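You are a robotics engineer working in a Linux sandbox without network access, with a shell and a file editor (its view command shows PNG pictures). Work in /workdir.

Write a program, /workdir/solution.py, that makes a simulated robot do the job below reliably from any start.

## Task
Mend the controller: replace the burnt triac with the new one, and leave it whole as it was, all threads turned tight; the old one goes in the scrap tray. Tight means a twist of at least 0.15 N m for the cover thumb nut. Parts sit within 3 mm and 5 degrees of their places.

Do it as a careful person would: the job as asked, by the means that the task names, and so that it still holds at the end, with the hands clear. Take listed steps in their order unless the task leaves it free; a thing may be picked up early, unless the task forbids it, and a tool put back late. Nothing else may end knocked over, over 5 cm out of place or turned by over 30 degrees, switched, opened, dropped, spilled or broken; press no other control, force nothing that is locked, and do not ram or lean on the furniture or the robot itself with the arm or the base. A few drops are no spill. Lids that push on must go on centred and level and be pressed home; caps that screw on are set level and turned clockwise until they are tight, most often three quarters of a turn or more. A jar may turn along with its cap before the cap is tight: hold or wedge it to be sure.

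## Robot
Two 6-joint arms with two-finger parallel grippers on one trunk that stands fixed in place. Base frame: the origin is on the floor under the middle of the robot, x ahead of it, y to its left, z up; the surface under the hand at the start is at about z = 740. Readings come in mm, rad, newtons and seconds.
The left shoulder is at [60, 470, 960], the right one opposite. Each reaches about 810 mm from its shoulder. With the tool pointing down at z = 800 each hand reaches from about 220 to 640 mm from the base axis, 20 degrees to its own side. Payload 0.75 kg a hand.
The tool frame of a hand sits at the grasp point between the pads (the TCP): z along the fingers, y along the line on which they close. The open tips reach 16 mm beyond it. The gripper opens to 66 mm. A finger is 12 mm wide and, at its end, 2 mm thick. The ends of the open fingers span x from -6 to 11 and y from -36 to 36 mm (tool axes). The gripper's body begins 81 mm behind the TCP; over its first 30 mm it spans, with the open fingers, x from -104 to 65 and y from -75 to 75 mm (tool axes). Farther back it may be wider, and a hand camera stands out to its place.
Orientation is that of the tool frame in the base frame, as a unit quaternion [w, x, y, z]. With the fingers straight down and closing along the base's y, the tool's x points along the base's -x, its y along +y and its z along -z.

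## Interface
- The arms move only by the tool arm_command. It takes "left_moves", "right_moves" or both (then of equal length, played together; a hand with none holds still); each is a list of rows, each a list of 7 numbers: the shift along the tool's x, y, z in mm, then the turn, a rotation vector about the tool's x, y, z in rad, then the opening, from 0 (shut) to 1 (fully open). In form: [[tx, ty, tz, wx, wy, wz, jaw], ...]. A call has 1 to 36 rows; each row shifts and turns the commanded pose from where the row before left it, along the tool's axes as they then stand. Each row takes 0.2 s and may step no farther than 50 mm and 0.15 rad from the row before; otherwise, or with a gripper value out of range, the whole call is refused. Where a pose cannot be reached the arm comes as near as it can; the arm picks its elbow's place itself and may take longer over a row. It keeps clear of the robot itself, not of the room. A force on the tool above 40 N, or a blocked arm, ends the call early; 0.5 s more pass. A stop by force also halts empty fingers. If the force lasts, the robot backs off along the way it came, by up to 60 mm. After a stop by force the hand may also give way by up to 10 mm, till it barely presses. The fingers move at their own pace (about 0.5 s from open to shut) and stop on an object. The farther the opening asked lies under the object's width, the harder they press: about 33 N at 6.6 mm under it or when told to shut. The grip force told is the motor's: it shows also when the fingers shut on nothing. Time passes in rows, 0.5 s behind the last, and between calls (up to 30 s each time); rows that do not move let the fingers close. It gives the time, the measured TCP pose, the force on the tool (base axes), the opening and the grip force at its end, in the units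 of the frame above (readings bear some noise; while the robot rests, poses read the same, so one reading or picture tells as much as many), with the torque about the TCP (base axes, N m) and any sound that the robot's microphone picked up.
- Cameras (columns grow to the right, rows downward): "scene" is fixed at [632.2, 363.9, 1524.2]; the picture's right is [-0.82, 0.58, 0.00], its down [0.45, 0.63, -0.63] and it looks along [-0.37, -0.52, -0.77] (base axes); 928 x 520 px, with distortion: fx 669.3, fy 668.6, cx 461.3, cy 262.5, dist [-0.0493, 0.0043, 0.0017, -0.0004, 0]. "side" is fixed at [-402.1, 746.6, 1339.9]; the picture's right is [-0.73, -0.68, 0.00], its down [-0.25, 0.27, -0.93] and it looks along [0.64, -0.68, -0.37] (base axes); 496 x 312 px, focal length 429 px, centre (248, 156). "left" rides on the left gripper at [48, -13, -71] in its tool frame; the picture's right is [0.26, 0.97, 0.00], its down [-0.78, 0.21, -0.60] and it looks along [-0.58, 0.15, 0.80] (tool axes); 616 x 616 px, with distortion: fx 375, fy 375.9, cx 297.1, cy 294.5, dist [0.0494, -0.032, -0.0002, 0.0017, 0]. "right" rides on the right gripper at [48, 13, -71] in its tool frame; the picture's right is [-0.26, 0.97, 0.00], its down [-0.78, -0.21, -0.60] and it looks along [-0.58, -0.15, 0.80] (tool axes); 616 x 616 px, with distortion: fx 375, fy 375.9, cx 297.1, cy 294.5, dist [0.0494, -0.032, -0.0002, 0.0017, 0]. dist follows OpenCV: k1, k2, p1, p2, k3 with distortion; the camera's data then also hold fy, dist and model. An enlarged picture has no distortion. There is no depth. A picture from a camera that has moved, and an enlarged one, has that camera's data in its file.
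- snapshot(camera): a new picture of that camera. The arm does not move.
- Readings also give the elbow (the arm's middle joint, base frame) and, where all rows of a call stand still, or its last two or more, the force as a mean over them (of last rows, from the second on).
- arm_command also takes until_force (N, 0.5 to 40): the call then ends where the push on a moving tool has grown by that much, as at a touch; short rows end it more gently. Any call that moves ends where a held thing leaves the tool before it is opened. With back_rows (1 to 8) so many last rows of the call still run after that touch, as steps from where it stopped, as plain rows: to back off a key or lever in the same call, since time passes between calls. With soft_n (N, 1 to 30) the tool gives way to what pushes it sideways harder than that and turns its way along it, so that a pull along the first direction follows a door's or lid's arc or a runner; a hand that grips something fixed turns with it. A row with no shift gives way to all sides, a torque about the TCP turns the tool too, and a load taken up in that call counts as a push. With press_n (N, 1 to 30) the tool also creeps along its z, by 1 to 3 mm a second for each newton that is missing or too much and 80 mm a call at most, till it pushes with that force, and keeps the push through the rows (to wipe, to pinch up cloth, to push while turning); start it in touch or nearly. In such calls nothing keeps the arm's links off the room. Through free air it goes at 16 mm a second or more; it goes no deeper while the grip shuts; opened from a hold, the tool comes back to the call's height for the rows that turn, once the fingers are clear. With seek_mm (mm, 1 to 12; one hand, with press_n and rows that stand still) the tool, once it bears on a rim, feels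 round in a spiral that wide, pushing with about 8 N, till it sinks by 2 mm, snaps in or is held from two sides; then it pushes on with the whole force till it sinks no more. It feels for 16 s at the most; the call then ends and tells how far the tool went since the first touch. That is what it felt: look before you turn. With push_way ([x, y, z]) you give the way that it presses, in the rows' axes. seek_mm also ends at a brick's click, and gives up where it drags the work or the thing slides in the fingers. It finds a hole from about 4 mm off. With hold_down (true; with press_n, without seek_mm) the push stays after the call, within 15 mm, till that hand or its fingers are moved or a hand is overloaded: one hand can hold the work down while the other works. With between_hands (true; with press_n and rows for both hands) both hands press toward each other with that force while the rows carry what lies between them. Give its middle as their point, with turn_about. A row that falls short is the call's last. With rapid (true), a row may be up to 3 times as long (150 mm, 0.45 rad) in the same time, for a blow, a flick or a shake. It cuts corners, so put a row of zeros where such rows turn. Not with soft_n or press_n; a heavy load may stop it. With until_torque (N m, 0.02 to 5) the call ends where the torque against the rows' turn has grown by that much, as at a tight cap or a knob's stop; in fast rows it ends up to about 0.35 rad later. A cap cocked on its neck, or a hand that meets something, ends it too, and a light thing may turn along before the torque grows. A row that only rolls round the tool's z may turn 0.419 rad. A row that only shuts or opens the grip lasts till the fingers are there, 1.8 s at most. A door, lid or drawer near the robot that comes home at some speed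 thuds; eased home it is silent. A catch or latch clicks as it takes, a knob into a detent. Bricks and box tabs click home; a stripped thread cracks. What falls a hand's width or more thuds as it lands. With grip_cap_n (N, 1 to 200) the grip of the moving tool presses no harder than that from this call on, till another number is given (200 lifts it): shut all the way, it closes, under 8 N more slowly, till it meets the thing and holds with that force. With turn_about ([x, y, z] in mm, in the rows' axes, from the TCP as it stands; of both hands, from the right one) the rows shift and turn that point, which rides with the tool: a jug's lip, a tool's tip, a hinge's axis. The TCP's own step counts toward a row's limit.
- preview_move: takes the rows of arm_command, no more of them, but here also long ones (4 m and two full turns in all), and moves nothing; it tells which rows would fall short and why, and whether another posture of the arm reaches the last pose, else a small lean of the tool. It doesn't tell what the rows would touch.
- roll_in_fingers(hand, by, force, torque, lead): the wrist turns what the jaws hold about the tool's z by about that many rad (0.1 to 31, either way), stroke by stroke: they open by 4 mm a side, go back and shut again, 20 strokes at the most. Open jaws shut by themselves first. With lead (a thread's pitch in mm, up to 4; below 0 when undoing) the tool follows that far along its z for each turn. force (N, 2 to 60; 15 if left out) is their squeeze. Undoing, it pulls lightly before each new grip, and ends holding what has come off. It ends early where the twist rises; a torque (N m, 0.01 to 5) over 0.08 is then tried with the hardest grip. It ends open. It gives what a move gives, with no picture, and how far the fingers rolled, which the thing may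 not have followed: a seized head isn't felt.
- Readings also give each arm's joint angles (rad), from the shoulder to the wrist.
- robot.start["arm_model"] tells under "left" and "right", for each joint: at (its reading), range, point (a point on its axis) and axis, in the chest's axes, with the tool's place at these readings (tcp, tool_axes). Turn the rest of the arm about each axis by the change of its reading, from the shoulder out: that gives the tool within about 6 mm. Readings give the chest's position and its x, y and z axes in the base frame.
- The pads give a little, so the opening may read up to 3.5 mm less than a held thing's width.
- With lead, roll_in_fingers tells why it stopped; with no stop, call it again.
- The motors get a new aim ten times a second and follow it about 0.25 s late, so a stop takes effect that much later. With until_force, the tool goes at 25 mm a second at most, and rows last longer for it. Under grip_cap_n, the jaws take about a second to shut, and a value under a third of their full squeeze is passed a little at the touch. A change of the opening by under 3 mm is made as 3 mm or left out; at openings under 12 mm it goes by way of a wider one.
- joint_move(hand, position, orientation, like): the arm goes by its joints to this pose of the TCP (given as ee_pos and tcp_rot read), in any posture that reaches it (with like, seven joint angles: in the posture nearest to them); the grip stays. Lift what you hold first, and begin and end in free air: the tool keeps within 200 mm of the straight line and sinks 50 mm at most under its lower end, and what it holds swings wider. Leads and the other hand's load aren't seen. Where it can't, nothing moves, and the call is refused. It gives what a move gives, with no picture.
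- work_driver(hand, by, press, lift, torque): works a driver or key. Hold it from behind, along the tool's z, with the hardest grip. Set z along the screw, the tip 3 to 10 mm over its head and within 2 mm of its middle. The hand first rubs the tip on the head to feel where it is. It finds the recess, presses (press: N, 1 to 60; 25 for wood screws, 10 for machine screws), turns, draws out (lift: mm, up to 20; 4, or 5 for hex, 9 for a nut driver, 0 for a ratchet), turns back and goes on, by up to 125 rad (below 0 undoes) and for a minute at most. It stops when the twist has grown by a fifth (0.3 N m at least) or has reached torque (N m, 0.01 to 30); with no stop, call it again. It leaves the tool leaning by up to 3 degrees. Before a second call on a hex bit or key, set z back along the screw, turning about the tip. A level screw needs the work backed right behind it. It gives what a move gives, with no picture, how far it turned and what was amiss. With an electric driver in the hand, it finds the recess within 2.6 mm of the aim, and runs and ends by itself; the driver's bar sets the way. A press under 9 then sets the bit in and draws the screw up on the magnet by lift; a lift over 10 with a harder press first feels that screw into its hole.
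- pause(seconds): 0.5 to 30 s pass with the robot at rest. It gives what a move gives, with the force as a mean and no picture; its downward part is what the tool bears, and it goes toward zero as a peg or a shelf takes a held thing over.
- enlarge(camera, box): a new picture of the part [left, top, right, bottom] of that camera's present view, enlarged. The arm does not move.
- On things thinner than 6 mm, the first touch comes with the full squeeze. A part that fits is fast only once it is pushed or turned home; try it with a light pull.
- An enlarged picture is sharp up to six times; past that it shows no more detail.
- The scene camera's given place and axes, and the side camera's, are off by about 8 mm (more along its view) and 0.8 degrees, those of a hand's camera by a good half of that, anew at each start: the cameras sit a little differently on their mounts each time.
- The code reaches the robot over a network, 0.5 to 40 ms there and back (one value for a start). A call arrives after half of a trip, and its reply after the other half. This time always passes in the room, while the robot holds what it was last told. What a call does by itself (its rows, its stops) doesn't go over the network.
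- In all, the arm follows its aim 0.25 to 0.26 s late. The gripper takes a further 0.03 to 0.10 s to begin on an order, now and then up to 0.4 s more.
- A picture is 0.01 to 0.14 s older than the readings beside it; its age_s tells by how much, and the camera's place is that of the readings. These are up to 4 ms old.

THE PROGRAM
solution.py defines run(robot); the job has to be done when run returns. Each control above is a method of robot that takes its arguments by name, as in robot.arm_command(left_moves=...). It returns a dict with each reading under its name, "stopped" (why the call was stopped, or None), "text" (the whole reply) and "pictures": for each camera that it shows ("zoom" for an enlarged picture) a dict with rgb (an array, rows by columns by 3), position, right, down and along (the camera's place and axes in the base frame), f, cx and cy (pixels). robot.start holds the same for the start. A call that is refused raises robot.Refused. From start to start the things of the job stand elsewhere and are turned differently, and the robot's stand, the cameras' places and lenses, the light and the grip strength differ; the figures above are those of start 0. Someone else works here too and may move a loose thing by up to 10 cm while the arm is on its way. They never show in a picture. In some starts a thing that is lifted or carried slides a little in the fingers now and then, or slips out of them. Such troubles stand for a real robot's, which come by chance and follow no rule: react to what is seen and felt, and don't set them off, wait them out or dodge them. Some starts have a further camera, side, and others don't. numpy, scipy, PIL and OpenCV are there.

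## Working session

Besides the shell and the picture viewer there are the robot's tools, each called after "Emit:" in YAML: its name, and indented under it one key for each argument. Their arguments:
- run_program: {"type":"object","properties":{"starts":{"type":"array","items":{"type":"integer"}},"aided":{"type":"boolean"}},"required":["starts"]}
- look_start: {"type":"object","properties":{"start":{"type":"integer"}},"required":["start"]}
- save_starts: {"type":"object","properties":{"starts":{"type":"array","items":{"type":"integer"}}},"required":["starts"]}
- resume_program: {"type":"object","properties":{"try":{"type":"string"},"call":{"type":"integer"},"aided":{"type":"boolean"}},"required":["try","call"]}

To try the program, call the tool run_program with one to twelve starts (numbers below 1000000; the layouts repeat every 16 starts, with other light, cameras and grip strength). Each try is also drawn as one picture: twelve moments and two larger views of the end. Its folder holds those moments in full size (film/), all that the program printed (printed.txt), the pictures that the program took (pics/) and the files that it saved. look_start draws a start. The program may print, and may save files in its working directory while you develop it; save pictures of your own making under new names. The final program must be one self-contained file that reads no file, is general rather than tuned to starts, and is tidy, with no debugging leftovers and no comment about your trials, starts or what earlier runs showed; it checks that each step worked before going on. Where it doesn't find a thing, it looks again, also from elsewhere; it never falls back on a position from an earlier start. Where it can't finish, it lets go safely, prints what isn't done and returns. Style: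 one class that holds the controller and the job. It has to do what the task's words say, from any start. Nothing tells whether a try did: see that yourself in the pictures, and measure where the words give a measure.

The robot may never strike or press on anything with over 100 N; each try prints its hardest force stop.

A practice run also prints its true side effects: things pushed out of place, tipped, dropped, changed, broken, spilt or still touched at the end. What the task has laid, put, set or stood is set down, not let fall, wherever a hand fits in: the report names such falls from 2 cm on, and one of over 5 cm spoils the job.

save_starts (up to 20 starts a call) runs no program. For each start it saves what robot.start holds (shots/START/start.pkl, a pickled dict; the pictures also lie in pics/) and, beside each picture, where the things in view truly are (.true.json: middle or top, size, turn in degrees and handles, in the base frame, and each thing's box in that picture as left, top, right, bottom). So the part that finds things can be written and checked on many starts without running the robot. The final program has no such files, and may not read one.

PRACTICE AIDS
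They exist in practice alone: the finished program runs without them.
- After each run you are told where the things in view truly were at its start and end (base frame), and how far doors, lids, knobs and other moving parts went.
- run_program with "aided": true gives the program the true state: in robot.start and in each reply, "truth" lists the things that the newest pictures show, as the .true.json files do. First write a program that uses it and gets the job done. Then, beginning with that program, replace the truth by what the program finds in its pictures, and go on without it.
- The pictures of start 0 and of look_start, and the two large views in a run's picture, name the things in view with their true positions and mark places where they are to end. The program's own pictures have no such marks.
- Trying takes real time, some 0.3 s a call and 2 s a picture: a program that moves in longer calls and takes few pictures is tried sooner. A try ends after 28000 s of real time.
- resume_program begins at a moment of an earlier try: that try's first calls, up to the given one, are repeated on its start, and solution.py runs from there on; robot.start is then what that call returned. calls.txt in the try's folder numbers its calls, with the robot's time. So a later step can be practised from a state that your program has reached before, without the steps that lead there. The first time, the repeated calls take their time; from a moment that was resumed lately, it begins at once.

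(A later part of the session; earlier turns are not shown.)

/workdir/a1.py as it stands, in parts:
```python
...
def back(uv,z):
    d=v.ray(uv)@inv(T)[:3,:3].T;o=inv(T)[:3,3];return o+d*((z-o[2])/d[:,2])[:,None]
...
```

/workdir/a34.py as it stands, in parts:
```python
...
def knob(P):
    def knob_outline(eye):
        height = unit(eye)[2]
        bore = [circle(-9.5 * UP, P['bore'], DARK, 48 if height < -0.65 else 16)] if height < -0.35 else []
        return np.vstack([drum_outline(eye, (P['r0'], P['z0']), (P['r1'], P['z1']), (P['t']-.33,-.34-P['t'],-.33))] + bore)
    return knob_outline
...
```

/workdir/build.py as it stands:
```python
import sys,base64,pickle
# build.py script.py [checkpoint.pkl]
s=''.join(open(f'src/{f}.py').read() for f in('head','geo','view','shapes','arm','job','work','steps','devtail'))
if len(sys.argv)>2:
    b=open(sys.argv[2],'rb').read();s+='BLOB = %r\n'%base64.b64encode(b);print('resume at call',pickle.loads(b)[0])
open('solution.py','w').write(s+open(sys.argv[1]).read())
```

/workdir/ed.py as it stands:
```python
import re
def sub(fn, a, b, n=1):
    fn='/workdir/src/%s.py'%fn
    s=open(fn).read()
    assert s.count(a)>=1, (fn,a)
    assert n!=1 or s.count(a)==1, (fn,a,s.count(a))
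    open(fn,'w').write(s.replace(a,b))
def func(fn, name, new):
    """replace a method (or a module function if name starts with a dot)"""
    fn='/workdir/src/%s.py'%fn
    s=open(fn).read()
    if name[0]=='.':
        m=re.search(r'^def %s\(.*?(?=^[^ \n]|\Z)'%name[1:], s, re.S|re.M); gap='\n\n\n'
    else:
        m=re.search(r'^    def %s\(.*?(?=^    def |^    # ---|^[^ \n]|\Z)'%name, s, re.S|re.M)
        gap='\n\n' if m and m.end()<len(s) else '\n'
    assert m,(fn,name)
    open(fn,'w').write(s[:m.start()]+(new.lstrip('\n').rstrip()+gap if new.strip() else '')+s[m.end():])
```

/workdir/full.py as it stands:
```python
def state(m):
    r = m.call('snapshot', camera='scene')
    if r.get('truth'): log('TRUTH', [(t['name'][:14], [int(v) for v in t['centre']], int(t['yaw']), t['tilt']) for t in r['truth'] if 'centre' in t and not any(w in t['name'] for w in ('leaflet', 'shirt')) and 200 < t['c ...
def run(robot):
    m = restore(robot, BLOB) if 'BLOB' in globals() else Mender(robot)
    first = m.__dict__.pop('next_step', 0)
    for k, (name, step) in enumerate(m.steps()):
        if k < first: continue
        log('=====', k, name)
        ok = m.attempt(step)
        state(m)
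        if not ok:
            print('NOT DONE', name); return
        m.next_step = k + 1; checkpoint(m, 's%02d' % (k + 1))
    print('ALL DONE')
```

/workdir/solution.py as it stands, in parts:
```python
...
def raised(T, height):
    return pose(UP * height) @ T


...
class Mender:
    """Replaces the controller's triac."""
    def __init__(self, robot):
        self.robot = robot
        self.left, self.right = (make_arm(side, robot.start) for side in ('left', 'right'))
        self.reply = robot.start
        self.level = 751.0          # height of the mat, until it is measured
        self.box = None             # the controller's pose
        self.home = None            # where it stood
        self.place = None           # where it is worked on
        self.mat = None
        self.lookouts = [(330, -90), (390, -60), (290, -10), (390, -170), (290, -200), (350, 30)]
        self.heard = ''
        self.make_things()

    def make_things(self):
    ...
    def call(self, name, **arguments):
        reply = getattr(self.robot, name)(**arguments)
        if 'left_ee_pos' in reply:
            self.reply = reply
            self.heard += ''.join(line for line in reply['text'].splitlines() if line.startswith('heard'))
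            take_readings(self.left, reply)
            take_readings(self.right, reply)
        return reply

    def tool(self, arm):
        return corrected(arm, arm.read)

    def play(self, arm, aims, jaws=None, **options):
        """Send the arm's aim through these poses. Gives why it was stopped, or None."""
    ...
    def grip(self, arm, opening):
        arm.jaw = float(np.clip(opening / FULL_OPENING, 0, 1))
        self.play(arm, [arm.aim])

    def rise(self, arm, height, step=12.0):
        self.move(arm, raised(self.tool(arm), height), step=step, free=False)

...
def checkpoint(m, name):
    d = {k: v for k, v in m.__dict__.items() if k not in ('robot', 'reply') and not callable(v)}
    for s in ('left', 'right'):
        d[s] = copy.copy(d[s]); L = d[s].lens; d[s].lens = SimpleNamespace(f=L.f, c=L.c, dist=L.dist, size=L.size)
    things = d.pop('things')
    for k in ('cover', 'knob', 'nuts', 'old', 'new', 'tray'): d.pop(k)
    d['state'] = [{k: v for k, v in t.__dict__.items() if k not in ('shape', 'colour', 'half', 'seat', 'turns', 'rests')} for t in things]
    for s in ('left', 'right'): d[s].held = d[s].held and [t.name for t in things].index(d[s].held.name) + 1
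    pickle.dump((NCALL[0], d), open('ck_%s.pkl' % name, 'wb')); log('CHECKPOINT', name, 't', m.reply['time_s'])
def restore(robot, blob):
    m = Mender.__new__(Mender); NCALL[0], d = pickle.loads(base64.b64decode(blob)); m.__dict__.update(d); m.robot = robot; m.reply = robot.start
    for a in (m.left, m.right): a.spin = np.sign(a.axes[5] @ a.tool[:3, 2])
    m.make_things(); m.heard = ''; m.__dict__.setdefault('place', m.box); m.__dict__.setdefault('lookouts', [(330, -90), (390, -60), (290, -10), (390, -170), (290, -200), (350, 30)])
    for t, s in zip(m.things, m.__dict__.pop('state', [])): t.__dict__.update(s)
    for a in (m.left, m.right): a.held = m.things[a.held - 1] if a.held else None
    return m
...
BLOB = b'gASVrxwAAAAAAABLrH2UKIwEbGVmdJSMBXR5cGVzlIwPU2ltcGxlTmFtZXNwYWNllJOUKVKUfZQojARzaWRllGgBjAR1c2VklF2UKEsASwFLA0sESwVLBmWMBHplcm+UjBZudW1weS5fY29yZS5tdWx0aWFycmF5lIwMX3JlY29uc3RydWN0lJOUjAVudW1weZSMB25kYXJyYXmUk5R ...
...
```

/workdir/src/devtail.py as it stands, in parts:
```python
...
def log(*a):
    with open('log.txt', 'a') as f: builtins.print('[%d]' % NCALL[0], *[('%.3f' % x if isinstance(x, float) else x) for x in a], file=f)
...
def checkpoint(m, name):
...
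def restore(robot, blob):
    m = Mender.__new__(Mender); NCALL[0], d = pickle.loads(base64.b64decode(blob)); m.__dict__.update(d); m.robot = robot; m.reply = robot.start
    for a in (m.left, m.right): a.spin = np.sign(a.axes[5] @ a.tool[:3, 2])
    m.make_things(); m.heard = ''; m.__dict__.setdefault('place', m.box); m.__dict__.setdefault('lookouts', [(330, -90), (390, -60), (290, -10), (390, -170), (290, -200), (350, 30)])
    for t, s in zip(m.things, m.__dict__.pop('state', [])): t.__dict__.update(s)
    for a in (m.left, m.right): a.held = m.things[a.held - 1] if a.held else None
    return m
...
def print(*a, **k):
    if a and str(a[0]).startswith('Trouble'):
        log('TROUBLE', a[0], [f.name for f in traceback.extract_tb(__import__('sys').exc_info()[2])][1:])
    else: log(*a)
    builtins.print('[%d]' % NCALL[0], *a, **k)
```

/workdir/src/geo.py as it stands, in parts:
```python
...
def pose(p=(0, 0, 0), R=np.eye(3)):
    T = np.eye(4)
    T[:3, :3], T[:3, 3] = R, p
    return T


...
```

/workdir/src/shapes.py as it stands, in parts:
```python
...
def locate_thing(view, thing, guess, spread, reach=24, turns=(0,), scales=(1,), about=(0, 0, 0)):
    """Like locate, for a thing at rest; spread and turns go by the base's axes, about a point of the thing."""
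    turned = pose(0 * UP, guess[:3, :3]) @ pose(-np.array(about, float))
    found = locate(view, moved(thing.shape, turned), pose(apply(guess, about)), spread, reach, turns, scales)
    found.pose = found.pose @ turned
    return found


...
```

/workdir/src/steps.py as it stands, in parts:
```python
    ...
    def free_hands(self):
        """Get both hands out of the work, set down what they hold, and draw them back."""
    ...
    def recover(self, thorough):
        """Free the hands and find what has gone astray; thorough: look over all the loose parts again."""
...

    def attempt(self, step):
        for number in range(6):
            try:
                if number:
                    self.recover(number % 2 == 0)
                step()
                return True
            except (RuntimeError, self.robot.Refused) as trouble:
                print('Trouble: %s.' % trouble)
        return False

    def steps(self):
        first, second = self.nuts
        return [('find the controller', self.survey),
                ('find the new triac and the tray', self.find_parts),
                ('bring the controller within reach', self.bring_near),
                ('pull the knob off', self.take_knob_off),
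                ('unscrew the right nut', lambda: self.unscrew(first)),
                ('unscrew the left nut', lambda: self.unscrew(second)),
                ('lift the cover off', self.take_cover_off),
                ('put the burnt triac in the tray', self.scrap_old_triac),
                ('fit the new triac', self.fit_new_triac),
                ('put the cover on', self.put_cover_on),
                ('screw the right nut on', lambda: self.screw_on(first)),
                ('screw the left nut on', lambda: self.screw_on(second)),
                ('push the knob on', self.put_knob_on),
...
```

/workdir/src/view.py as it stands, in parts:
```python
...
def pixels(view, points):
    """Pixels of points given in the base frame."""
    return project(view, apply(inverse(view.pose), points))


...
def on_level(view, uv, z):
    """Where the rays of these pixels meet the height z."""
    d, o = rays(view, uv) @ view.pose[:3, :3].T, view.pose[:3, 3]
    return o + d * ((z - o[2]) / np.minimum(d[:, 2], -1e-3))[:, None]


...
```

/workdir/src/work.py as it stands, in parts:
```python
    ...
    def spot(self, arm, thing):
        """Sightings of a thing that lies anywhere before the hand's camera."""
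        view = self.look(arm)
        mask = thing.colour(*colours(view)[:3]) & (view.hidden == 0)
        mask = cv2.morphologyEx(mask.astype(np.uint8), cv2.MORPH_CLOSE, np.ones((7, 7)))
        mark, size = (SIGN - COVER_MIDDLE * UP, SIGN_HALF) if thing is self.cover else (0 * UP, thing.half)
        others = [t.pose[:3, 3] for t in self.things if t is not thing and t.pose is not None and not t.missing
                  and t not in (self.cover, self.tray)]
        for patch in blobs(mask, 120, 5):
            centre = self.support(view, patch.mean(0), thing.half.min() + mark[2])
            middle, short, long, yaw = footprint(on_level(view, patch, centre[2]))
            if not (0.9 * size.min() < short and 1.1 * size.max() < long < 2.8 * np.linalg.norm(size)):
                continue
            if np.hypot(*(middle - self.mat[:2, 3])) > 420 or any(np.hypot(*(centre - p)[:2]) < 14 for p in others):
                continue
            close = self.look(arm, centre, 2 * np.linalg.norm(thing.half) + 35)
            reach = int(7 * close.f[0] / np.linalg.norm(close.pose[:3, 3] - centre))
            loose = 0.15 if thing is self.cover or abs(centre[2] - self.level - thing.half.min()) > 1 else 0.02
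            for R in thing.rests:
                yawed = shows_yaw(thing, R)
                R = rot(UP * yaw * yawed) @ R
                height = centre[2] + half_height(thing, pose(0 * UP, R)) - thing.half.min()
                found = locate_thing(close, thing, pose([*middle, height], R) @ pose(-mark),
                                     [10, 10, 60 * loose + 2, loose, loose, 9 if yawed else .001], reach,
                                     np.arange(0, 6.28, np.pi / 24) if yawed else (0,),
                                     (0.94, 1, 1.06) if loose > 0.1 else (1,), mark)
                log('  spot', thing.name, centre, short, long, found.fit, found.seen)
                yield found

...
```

View /workdir/view/a.png

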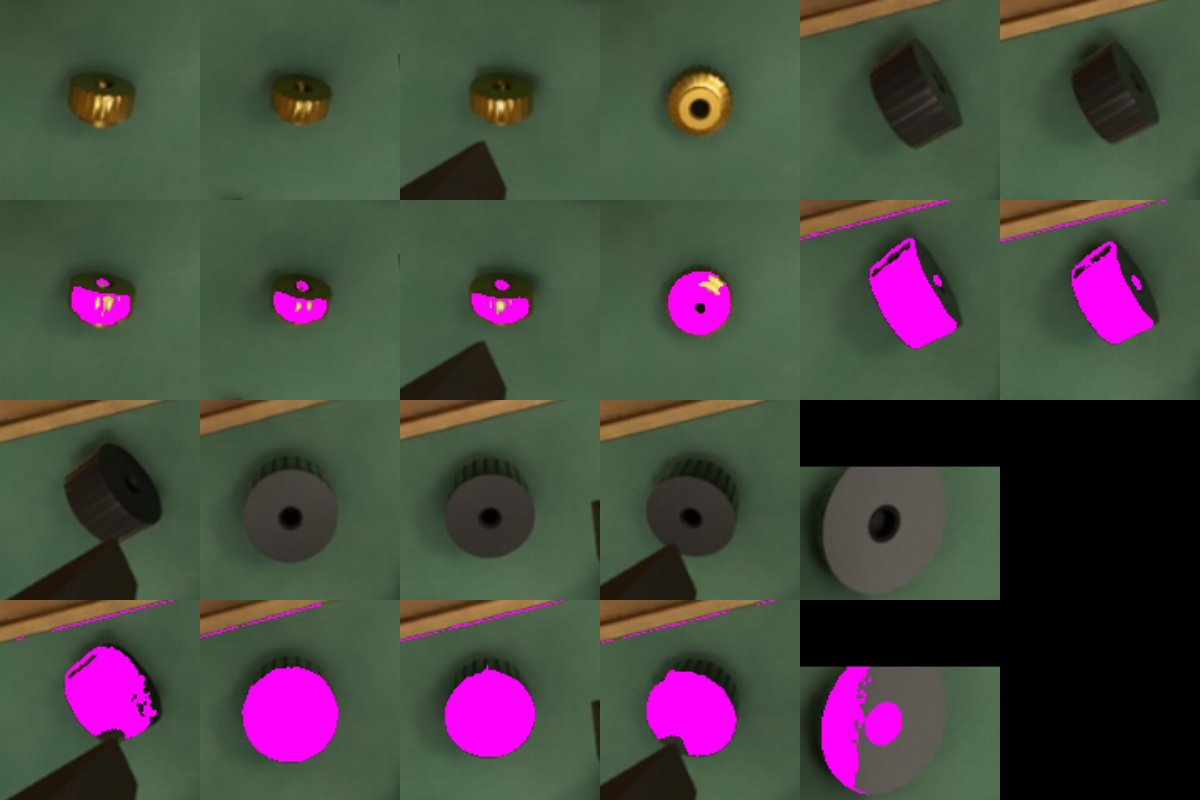

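```bash
cd /workdir; cat > e28.py <<'E'
from ed import *
sub('work',"reach = int(7 * close.f[0]","reach = int(8 * close.f[0]")
sub('work',"""                found = locate_thing(close, thing, pose([*middle, height], R) @ pose(-mark),
""","""                place = on_level(view, pixels(view, [*middle, centre[2]]), height)[0]
                found = locate_thing(close, thing, pose(place, R) @ pose(-mark),
""")
E
python3 e28.py; cat > t2.py <<'E'
def run(robot):
    m = restore(robot, BLOB)
    m.knob.missing = m.nuts[0].missing = True
    m.recover(False)
    for k, (name, step) in enumerate(m.steps()):
        if k < 5: continue
        log('=====', k, name)
        ok = m.attempt(step)
        state(m)
        if not ok:
            print('NOT DONE', name); return
        m.next_step = k + 1; checkpoint(m, 's%02d' % (k + 1))
    print('ALL DONE')
E
python3 build.py t2.py runs/034_start4/ck_nob1.pkl
```

```text
resume at call 311
```

Emit:
resume_program:
  try: "034_start4"
  call: 311
  aided: true

```text
start 4: the program crashed; ended at 485 s after 98 calls; force stops 0; side effects: mend box was pushed out of place; picture: runs/035_start4/film.png
truly, at the start (base frame, mm): cream cover middle [444.0, -97.0, 790.0], turned -90.0 degrees; triac middle [333.0, 64.0, 759.0], turned 139.0 degrees; cover thumb nut middle [444.0, -31.0, 801.0], turned -90.0 degrees; cover thumb nut middle [444.0, -163.0, 801.0], turned -90.0 degrees; black controller knob middle [444.0, -123.0, 807.0], turned -90.0 degrees; scrap tray top [493.0, 51.0, 755.0], turned -171.0 degrees; scrap tray middle [493.0, 51.0, 760.0], turned -171.0 degrees; controller housing middle [444.0, -97.0, 781.0], turned -90.0 degrees; green project board middle [399.0, -97.0, 751.0], turned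 -90.0 degrees; controller leaflet middle [705.0, -77.0, 873.0], turned -87.0 degrees
truly, at the end (base frame, mm): cream cover middle [388.0, -105.0, 790.0], turned -90.0 degrees; triac middle [333.0, 64.0, 759.0], turned 139.0 degrees; cover thumb nut middle [323.0, -296.0, 757.0], turned -78.0 degrees; cover thumb nut middle [384.0, -269.0, 757.0], turned -87.0 degrees; black controller knob middle [324.0, -226.0, 760.0], turned -4.0 degrees; scrap tray top [493.0, 51.0, 755.0], turned -171.0 degrees; controller housing middle [388.0, -105.0, 781.0], turned -90.0 degrees; green project board middle [399.0, -96.0, 751.0], turned -90.0 degrees; scrap tray middle [493.0, 51.0, 760.0], turned -171.0 degrees; blue t-shirt middle [603.0, 435.0, 786.0], its own corners (two of the hem, then the upper outer ends) [[560.0, 337.0, 742.0], [578.0, 368.0, 741.0], [642.0, 338.0, 770.0], [628.0, 339.0, 744.0]], the middle of its top edge [624.0, 493.0, 819.0], 12% lying open; controller leaflet middle [705.0, -77.0, 873.0], turned -87.0 degrees
Traceback (most recent call last):
  File "solution.py", line 2024, in run
    state(m)
    ^^^^^
NameError: name 'state' is not defined
```

```bash
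cd /workdir; head -3 full.py >> src/devtail.py; sed -i 1,3d full.py; cut -c1-200 runs/035_start4/log.txt; python3 build.py t2.py runs/034_start4/ck_nob1.pkl
```

```text
[318] controller? 0.983 0.992 [ 394.82 -106.13  750.67] -0.076
[318] controller? 0.784 0.992 [ 394.82 -106.13  750.69] 3.065
[318] controller? 0.983 0.992 [ 394.83 -106.15  750.65] -0.076
[321]   spot knob [ 322.7  -227.84  760.01] 34.847 35.022 0.362 1.000
[321]   spot knob [ 322.7  -227.84  760.01] 34.847 35.022 0.252 1.000
[321]   spot knob [ 322.7  -227.84  760.01] 34.847 35.022 0.836 1.000
[322]   spot knob [ 383.52 -181.97  760.01] 11.627 49.294 0.228 0.713
[322]   spot knob [ 383.52 -181.97  760.01] 11.627 49.294 0.287 0.847
[322]   spot knob [ 383.52 -181.97  760.01] 11.627 49.294 0.246 1.000
[323]   spot knob [ 753.49 -234.26  749.01] 29.603 71.020 0.304 1.000
[323]   spot knob [ 753.49 -234.26  749.01] 29.603 71.020 0.375 1.000
[323]   spot knob [ 753.49 -234.26  749.01] 29.603 71.020 0.244 1.000
[323] found knob [ 319.58 -227.4   762.07] [   0. -180.   -0.]
[327]   spot right nut [ 380.47 -271.3   757.01] 22.776 22.955 0.631 1.000
[327]   spot right nut [ 380.47 -271.3   757.01] 22.776 22.955 0.315 1.000
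[327]   spot right nut [ 380.47 -271.3   757.01] 22.776 22.955 0.879 1.000
[327] found right nut [ 379.12 -270.67  759.55] [  -0. -180.    0.]
[328] ===== 5 unscrew the left nut
[330] controller 0.931 0.564 [ 1.18  0.   -0.02 -0.26 -0.33  0.03]
[334] sight left nut 0.810 1.000 [-0.45  0.24  0.45  0.19 -0.04  0.  ]
[341] stroke -5.688 5.688 [ 0.08 -0.06 -0.06] 22.100
[344] sight left nut 0.810 1.000 [-2.32 -0.44  0.38  0.21 -0.   -0.  ]
[351] stroke -5.681 11.369 [ 0.06 -0.09 -0.03] 22.400
[354] sight left nut 0.857 1.000 [-3.45  0.37  0.45  0.22  0.01 -0.  ]
[360] stroke -5.686 17.055 [-0.18 -0.14 -0.04] 22.100
[363] sight left nut 0.774 1.000 [-0.08  0.08  0.59  0.22  0.01 -0.  ]
[368] stroke -5.687 22.742 [-0.2   0.02 -0.06] 22.400
[371] sight left nut 0.798 1.000 [-2.54 -0.17  0.37  0.17  0.02 -0.  ]
[378] stroke -5.687 28.429 [-0.18 -0.08 -0.07] 22.400
[381] sight left nut 0.810 1.000 [-0.67  0.15  0.43  0.19  0.03 -0.  ]
[387] stroke -5.688 34.117 [-0.19  0.   -0.04] 22.400
[390] sight left nut 0.810 1.000 [-3.21 -0.53  0.55  0.17  0.03 -0.  ]
[394] stroke -5.685 39.802 [-0.02  0.05 -0.06] 22.400
[398] comes off 0.872 0.117 [-3.29 -2.93  6.75]
[401] free? 90 0
[403] hold left nut 0.901 0.845 [ 0.28  0.11 -3.05  0.28 -0.42 -0.02]
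[406] put left nut [-0.59  0.94  0.45  0.15 -0.31 -0.06]
resume at call 311
```

Emit:
resume_program:
  try: "034_start4"
  call: 311
  aided: true

```text
start 4: the program ran to its end; ended at 1113 s after 561 calls; force stops 0; side effects: none; picture: runs/036_start4/film.png
truly, at the start (base frame, mm): cream cover middle [444.0, -97.0, 790.0], turned -90.0 degrees; triac middle [333.0, 64.0, 759.0], turned 139.0 degrees; cover thumb nut middle [444.0, -31.0, 801.0], turned -90.0 degrees; cover thumb nut middle [444.0, -163.0, 801.0], turned -90.0 degrees; black controller knob middle [444.0, -123.0, 807.0], turned -90.0 degrees; scrap tray top [493.0, 51.0, 755.0], turned -171.0 degrees; scrap tray middle [493.0, 51.0, 760.0], turned -171.0 degrees; controller housing middle [444.0, -97.0, 781.0], turned -90.0 degrees; green project board middle [399.0, -97.0, 751.0], turned -90.0 degrees; controller leaflet middle [705.0, -77.0, 873.0], turned -87.0 degrees
truly, at the end (base frame, mm): cream cover middle [441.0, -99.0, 790.0], turned -89.0 degrees; triac middle [441.0, -70.0, 772.0], turned -89.0 degrees; cover thumb nut middle [440.0, -34.0, 801.0], turned -67.0 degrees; cover thumb nut middle [442.0, -166.0, 801.0], turned -134.0 degrees; black controller knob middle [441.0, -126.0, 807.0], turned 72.0 degrees; burnt triac middle [493.0, 50.0, 766.0], turned -93.0 degrees; scrap tray top [493.0, 51.0, 755.0], turned -171.0 degrees; controller housing middle [441.0, -100.0, 781.0], turned -89.0 degrees; green project board middle [399.0, -96.0, 751.0], turned -90.0 degrees; scrap tray middle [493.0, 51.0, 760.0], turned -171.0 degrees; blue t-shirt middle [603.0, 435.0, 786.0], its own corners (two of the hem, then the upper outer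 ends) [[560.0, 337.0, 742.0], [578.0, 368.0, 741.0], [642.0, 338.0, 770.0], [628.0, 339.0, 744.0]], the middle of its top edge [624.0, 493.0, 819.0], 12% lying open; controller leaflet middle [705.0, -77.0, 873.0], turned -87.0 degrees
[872] ALL DONE
```

```bash
cd /workdir; sed -n '/===== 10/,$p' runs/036_start4/log.txt | grep -v "stroke\|TRUTH\|CHECK" | cut -c1-170
```

```text
[538] ===== 10 screw the right nut on
[538] plan right nut -1.000 17.350
[540] sight right nut 0.841 1.000 [ 1.61 -0.63 -2.22 -0.1  -0.04 -0.  ]
[548] gripped 22.700
[551] hold right nut 0.681 0.804 [-0.23 -0.02  0.24  0.29  0.19 -0.27]
[553] put right nut [-0.95 -1.1  -0.86 -0.42 -0.39 -0.61]
[559]   spot right nut [ 385.77 -264.34  757.01] 18.311 22.029 0.369 1.000
[559]   spot right nut [ 385.77 -264.34  757.01] 18.311 22.029 0.671 1.000
[559]   spot right nut [ 385.77 -264.34  757.01] 18.311 22.029 0.345 1.000
[562]   spot right nut [ 388.41 -264.59  757.01] 19.861 21.273 0.345 1.000
[562]   spot right nut [ 388.41 -264.59  757.01] 19.861 21.273 0.701 1.000
[562]   spot right nut [ 388.41 -264.59  757.01] 19.861 21.273 0.302 1.000
[562] found right nut [ 380.39 -263.26  763.46] [115.54 -21.91 115.54]
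[562] plan right nut -0.000 19.256
[564] sight right nut 0.750 1.000 [ 2.08 -0.06 -0.09 -0.06 -0.16  0.26]
[571] gripped 22.400
[574] hold right nut 0.887 0.845 [1.31 0.03 0.64 0.03 2.44 0.03]
[576] put right nut [ 0.3   0.7   0.08  0.33 -0.41  0.38]
[582]   spot right nut [ 382.81 -270.01  757.01] 22.798 22.926 0.738 1.000
[582]   spot right nut [ 382.81 -270.01  757.01] 22.798 22.926 0.282 1.000
[582]   spot right nut [ 382.81 -270.01  757.01] 22.798 22.926 0.319 1.000
[582] found right nut [ 380.67 -269.55  759.56] [-0. -0. -0.]
[582] plan right nut 1.000 25.155
[584] sight right nut 0.833 1.000 [ 1.14 -0.37 -1.29 -0.14  0.03  0.  ]
[591] gripped 22.400
[594] hold right nut 0.957 0.833 [-0.18  0.14 -0.71  0.25  0.93 -0.04]
[595] controller 0.995 0.681 [ 0.27 -0.18 -0.26 -0.18 -0.19  0.  ]
[597] hold right nut 0.943 0.833 [ 0.27  0.03 -0.34  0.11  0.49 -0.01]
[598] controller 0.940 0.666 [ 0.04 -0.46 -0.09 -0.17 -0.16  0.01]
[602] settled 4 [ 0.27  0.75  0.83 14.73 -6.48 -0.96]
[602] lined up [-0.27 -0.75 10.17 -0.84  0.37  0.05] [-0.28  0.19 12.51]
[603] touch [-0.27 -0.17  5.63 -0.12  0.46  0.02]
[608] comes off -0.099 0.948 [-3.62 -2.96  1.24]
[613] sight right nut 0.869 1.000 [-2.96 -3.81  0.5   0.14 -0.08  0.  ]
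[622] sight right nut 0.917 1.000 [ 0.31  0.02  0.69  0.08 -0.06 -0.  ]
[630] sight right nut 0.893 1.000 [-0.57 -0.33  0.86  0.06 -0.   -0.  ]
[639] sight right nut 0.905 1.000 [ 0.14  0.11  0.52  0.05 -0.04 -0.  ]
[647] sight right nut 0.905 1.000 [ 0.45  0.03  0.67  0.05 -0.05 -0.  ]
[655] sight right nut 0.905 1.000 [ 0.1   0.37  0.73  0.1  -0.03 -0.  ]
[660] !! stopped in row 29 (right hand): the torque grew by the amount asked; the co []
[672] sight right nut 0.893 1.000 [ 0.02 -1.34  0.45 -0.04  0.03 -0.  ]
[682] tighten 0.048 [0.   0.21 0.26 0.26 0.29]
[686] ===== 11 screw the left nut on
[686] plan left nut 1.000 44.350
[688] sight left nut 0.786 1.000 [ 0.38  0.    1.07  0.   -0.02 -0.  ]
[692] gripped 22.700
[695] hold left nut 0.958 0.857 [-0.45  0.09  0.16 -0.02  0.17 -0.01]
[696] controller 1.000 0.482 [ 1.8   1.37 -0.08 -0.19 -0.39 -1.04]
[698] hold left nut 0.929 0.833 [ 0.09  0.03 -0.1  -0.04  0.14 -0.  ]
[699] controller 1.000 0.440 [ 0.25 -0.16  0.39 -0.23 -0.36 -0.01]
[702] lined up [-0.28  0.07 11.81 -0.08  0.36  0.04] [ 0.63  0.11 12.56]
[703] touch [-0.39 -0.06  6.83 -0.23 -0.    0.16]
[708] comes off 0.128 0.944 [-3.44 -1.46  2.17]
[713] sight left nut 0.893 1.000 [-0.87 -1.1   0.66  0.14  0.02 -0.  ]
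[725] sight left nut 0.905 1.000 [ 0.8   0.87  0.8   0.12  0.02 -0.  ]
[732] sight left nut 0.917 1.000 [ 0.18 -0.11  0.93  0.1   0.03 -0.  ]
[739] sight left nut 0.905 1.000 [ 0.85  0.44  0.71  0.09  0.02 -0.  ]
[750] sight left nut 0.929 1.000 [-0.1   0.2   0.82  0.15 -0.03 -0.  ]
[760] sight left nut 0.905 1.000 [-1.19  0.39  0.75  0.16  0.02 -0.  ]
[766] !! stopped in row 31 (right hand): the torque grew by the amount asked; the co []
[778] sight left nut 0.893 1.000 [-1.2  -1.78  0.91 -0.01  0.04 -0.  ]
[787] tighten 0.033 [0.   0.24 0.24 0.25 0.26 0.35]
[791] ===== 12 push the knob on
[791] plan knob -1.000 30.678
[793] sight knob 0.856 1.000 [ 1.74 -1.08 -1.36 -0.44 -0.13  0.  ]
[797] gripped 32.500
[800] hold knob 0.845 0.651 [ 0.19  0.06  0.55 -0.16  0.34  0.15]
[802] put knob [ 0.27  0.76 -2.82  0.39 -0.14 -0.24]
[808]   spot knob [ 317.8  -229.41  760.01] 24.726 37.277 0.188 1.000
[808]   spot knob [ 317.8  -229.41  760.01] 24.726 37.277 0.855 1.000
[808]   spot knob [ 317.8  -229.41  760.01] 24.726 37.277 0.180 1.000
[809]   spot knob [ 752.82 -234.08  749.01] 30.688 70.755 0.279 1.000
[809]   spot knob [ 752.82 -234.08  749.01] 30.688 70.755 0.288 1.000
[809]   spot knob [ 752.82 -234.08  749.01] 30.688 70.755 0.276 1.000
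[809] found knob [ 315.3  -226.94  767.84] [ 86.27 -56.46  86.27]
[809] plan knob -0.000 35.125
[811] sight knob 0.675 1.000 [ 1.24 -0.48 -0.91  0.08  0.03 -0.94]
[816] gripped 31.400
[819] hold knob 0.833 0.825 [ 0.32 -0.01  0.6   0.01 -2.08  0.01]
[822] put knob [-1.48 -1.14 -0.5   0.   -0.02 -0.18]
[828]   spot knob [ 319.35 -230.04  760.01] 33.391 37.635 0.875 1.000
[828]   spot knob [ 319.35 -230.04  760.01] 33.391 37.635 0.369 1.000
[828]   spot knob [ 319.35 -230.04  760.01] 33.391 37.635 0.289 1.000
[829]   spot knob [ 752.8  -234.24  749.01] 30.850 70.631 0.279 1.000
[829]   spot knob [ 752.8  -234.24  749.01] 30.850 70.631 0.325 1.000
[829]   spot knob [ 752.8  -234.24  749.01] 30.850 70.631 0.258 1.000
[829] found knob [ 319.34 -230.09  760.38] [ 0.  0. -0.]
[829] plan knob 1.000 25.731
[831] sight knob 0.863 1.000 [ 0.41 -0.18 -0.53  0.01  0.22  0.  ]
[838] gripped 31.900
[841] hold knob 0.844 0.800 [-0.17 -0.05 -0.49 -0.1   0.05 -0.  ]
[842] controller 0.916 0.733 [ 1.29  0.74 -0.02 -0.06  0.05  0.32]
[844] hold knob 0.844 0.800 [ 0.   -0.    0.02 -0.05  0.02  0.  ]
[845] controller 0.938 0.681 [-0.43 -0.34  0.23 -0.08  0.02 -0.  ]
[846] lined up [-0.02 -0.1  18.5  -0.24  0.04  0.11] [ 3.56 -0.06 12.95]
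[847] touch [-0.54 -0.27  8.99  0.2   0.23 -0.2 ]
[848] felt [-0.16  0.26  1.14 -0.22  0.38 -0.66]
[850] !!  ['heard: snap']
[850] pushed 16 [ 0.47 -0.09 -2.05] [-4.1 -7.3 23.2]
[854] ===== 13 put the controller back
[858] controller 0.795 0.824 [ 0.67  1.04 -0.27  0.28 -0.82  0.04]
[863] gripped 57.700
[864] carried [-4.94 -3.53  1.47 -1.09  0.91  0.6 ]
[869] controller 0.799 0.829 [-0.07  0.06  0.5   0.35 -0.8   0.05]
[869] slid [-2.79 -1.77  0.26  0.    0.    0.67] [ 438.57 -100.92  750.78]
[872] ALL DONE
```

```bash
cd /workdir; cat > e29.py <<'E'
from ed import *
func('steps','attempt','''
    def attempt(self, step):
        """Carry out a step, putting things right and trying again after any trouble. Tells whether it is done."""
        for number in range(6):
            try:
                if number:
                    self.recover(number % 2 == 0)
                step()
                return True
            except self.troubles as trouble:
                print('Trouble: %s.' % str(trouble).rstrip('.'))
        return False

    def stand_back(self):
        """Leave the work: lay down what is in hand, if need be straight below, and draw the hands back."""
        with suppress(*self.troubles):
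            return self.free_hands()
        for arm in (self.left, self.right):
            with suppress(*self.troubles):
                if arm.held:
                    self.play(arm, [raised(arm.aim, self.level - self.tool(arm)[2, 3])], until_force=8)
                arm.held = None
                self.grip(arm, arm.opening + 14)
                self.rise(arm, 60)
''')
s=open('src/steps.py').read()
s+='''
    def mend(self):
        steps = self.steps()
        while steps and self.attempt(steps[0][1]):
            steps.pop(0)
        if steps:
            self.stand_back()
            print('Not done: %s.' % '; '.join(name for name, _ in steps))
        else:
            print('The triac is replaced, and the controller is whole again.')


def run(robot):
    Mender(robot).mend()
'''
open('src/steps.py','w').write(s)
sub('job',"        self.reply = robot.start\n","        self.troubles = (RuntimeError, ValueError, cv2.error, robot.Refused)\n        self.reply = robot.start  # LOG\n")
sub('job',"            self.reply = reply\n","            self.reply = reply  # LOG\n")
sub('devtail',"if k not in ('robot', 'reply')","if k not in ('robot', 'reply', 'troubles')")
sub('devtail',"m.make_things(); m.heard = ''","m.troubles = (RuntimeError, ValueError, cv2.error, robot.Refused); m.make_things(); m.heard = ''")
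E
python3 e29.py; sed -i "s/print('NOT DONE', name); return/m.stand_back(); print('NOT DONE', name); return/" full.py
cat > final.py <<'E'
# final.py: build the tidy program
import ast,re,sys
s=''.join(open(f'src/{f}.py').read() for f in('head','geo','view','shapes','arm','job','work','steps'))
def islog(n): return isinstance(n,ast.Expr) and isinstance(n.value,ast.Call) and getattr(n.value.func,'id','')=='log'
drop=set()
for n in ast.walk(ast.parse(s)):
    if islog(n) or (isinstance(n,(ast.If,ast.For)) and not n.orelse and all(islog(b) for b in n.body)):
        drop|=set(range(n.lineno-1,n.end_lineno))
s='\n'.join(l for k,l in enumerate(s.split('\n')) if k not in drop and not l.endswith('# LOG'))
tree=ast.parse(s)
words=re.findall(r'\w+',s)
from collections import Counter
C=Counter(words)
for n in ast.walk(tree):
    if isinstance(n,ast.FunctionDef):
        if C[n.name]<2 and n.name not in('run','__init__'): print('unused def',n.name)
        stores={x.id for x in ast.walk(n) if isinstance(x,ast.Name) and isinstance(x.ctx,ast.Store)}|{a.arg for a in n.args.args}
        loads={x.id for x in ast.walk(n) if isinstance(x,ast.Name) and isinstance(x.ctx,ast.Load)}
        u=stores-loads-{'_','self','eye'}
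        if u: print('unused in',n.name,u)
for n in tree.body:
    if isinstance(n,ast.Assign):
        for x in ast.walk(n):
            if isinstance(x,ast.Name) and isinstance(x.ctx,ast.Store) and C[x.id]<2: print('unused const',x.id)
import builtins
defined={x.id for x in ast.walk(tree) if isinstance(x,ast.Name) and isinstance(x.ctx,ast.Store)}|{n.name for n in ast.walk(tree) if isinstance(n,(ast.FunctionDef,ast.ClassDef,ast.ExceptHandler))}|{a.arg for a in ast.walk(tree) if isinstance(a,ast.arg)}|{a.asname or a.name for a in ast.walk(tree) if isinstance(a,ast.alias)}|set(dir(builtins))
print('undefined',{x.id for x in ast.walk(tree) if isinstance(x,ast.Name)}-defined)
attrs={x.attr for x in ast.walk(tree) if isinstance(x,ast.Attribute) and getattr(x.value,'id','')=='self' and isinstance(x.ctx,ast.Load)}
print('no attr',attrs-defined-{x.attr for x in ast.walk(tree) if isinstance(x,ast.Attribute) and isinstance(x.ctx,ast.Store)})
print('long',[k+1 for k,l in enumerate(s.split('\n')) if len(l)>120])
open(sys.argv[1] if len(sys.argv)>1 else 'solution.py','w').write(s); print(len(s.split('\n')),'lines')
E
python3 final.py /tmp/final_out.py; python3 build.py full.py
```

```text
unused def wrap
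unused def tilt_of
unused in is_brass {'light'}
unused in is_blue {'light'}
unused in is_orange {'light'}
unused in blobs {'count'}
unused in calibrate_arm {'k', 'left'}
unused in unscrew {'arm'}
undefined set()
no attr set()
long [886, 1003, 1069, 1248, 1566, 1580, 1700]
1946 lines
```

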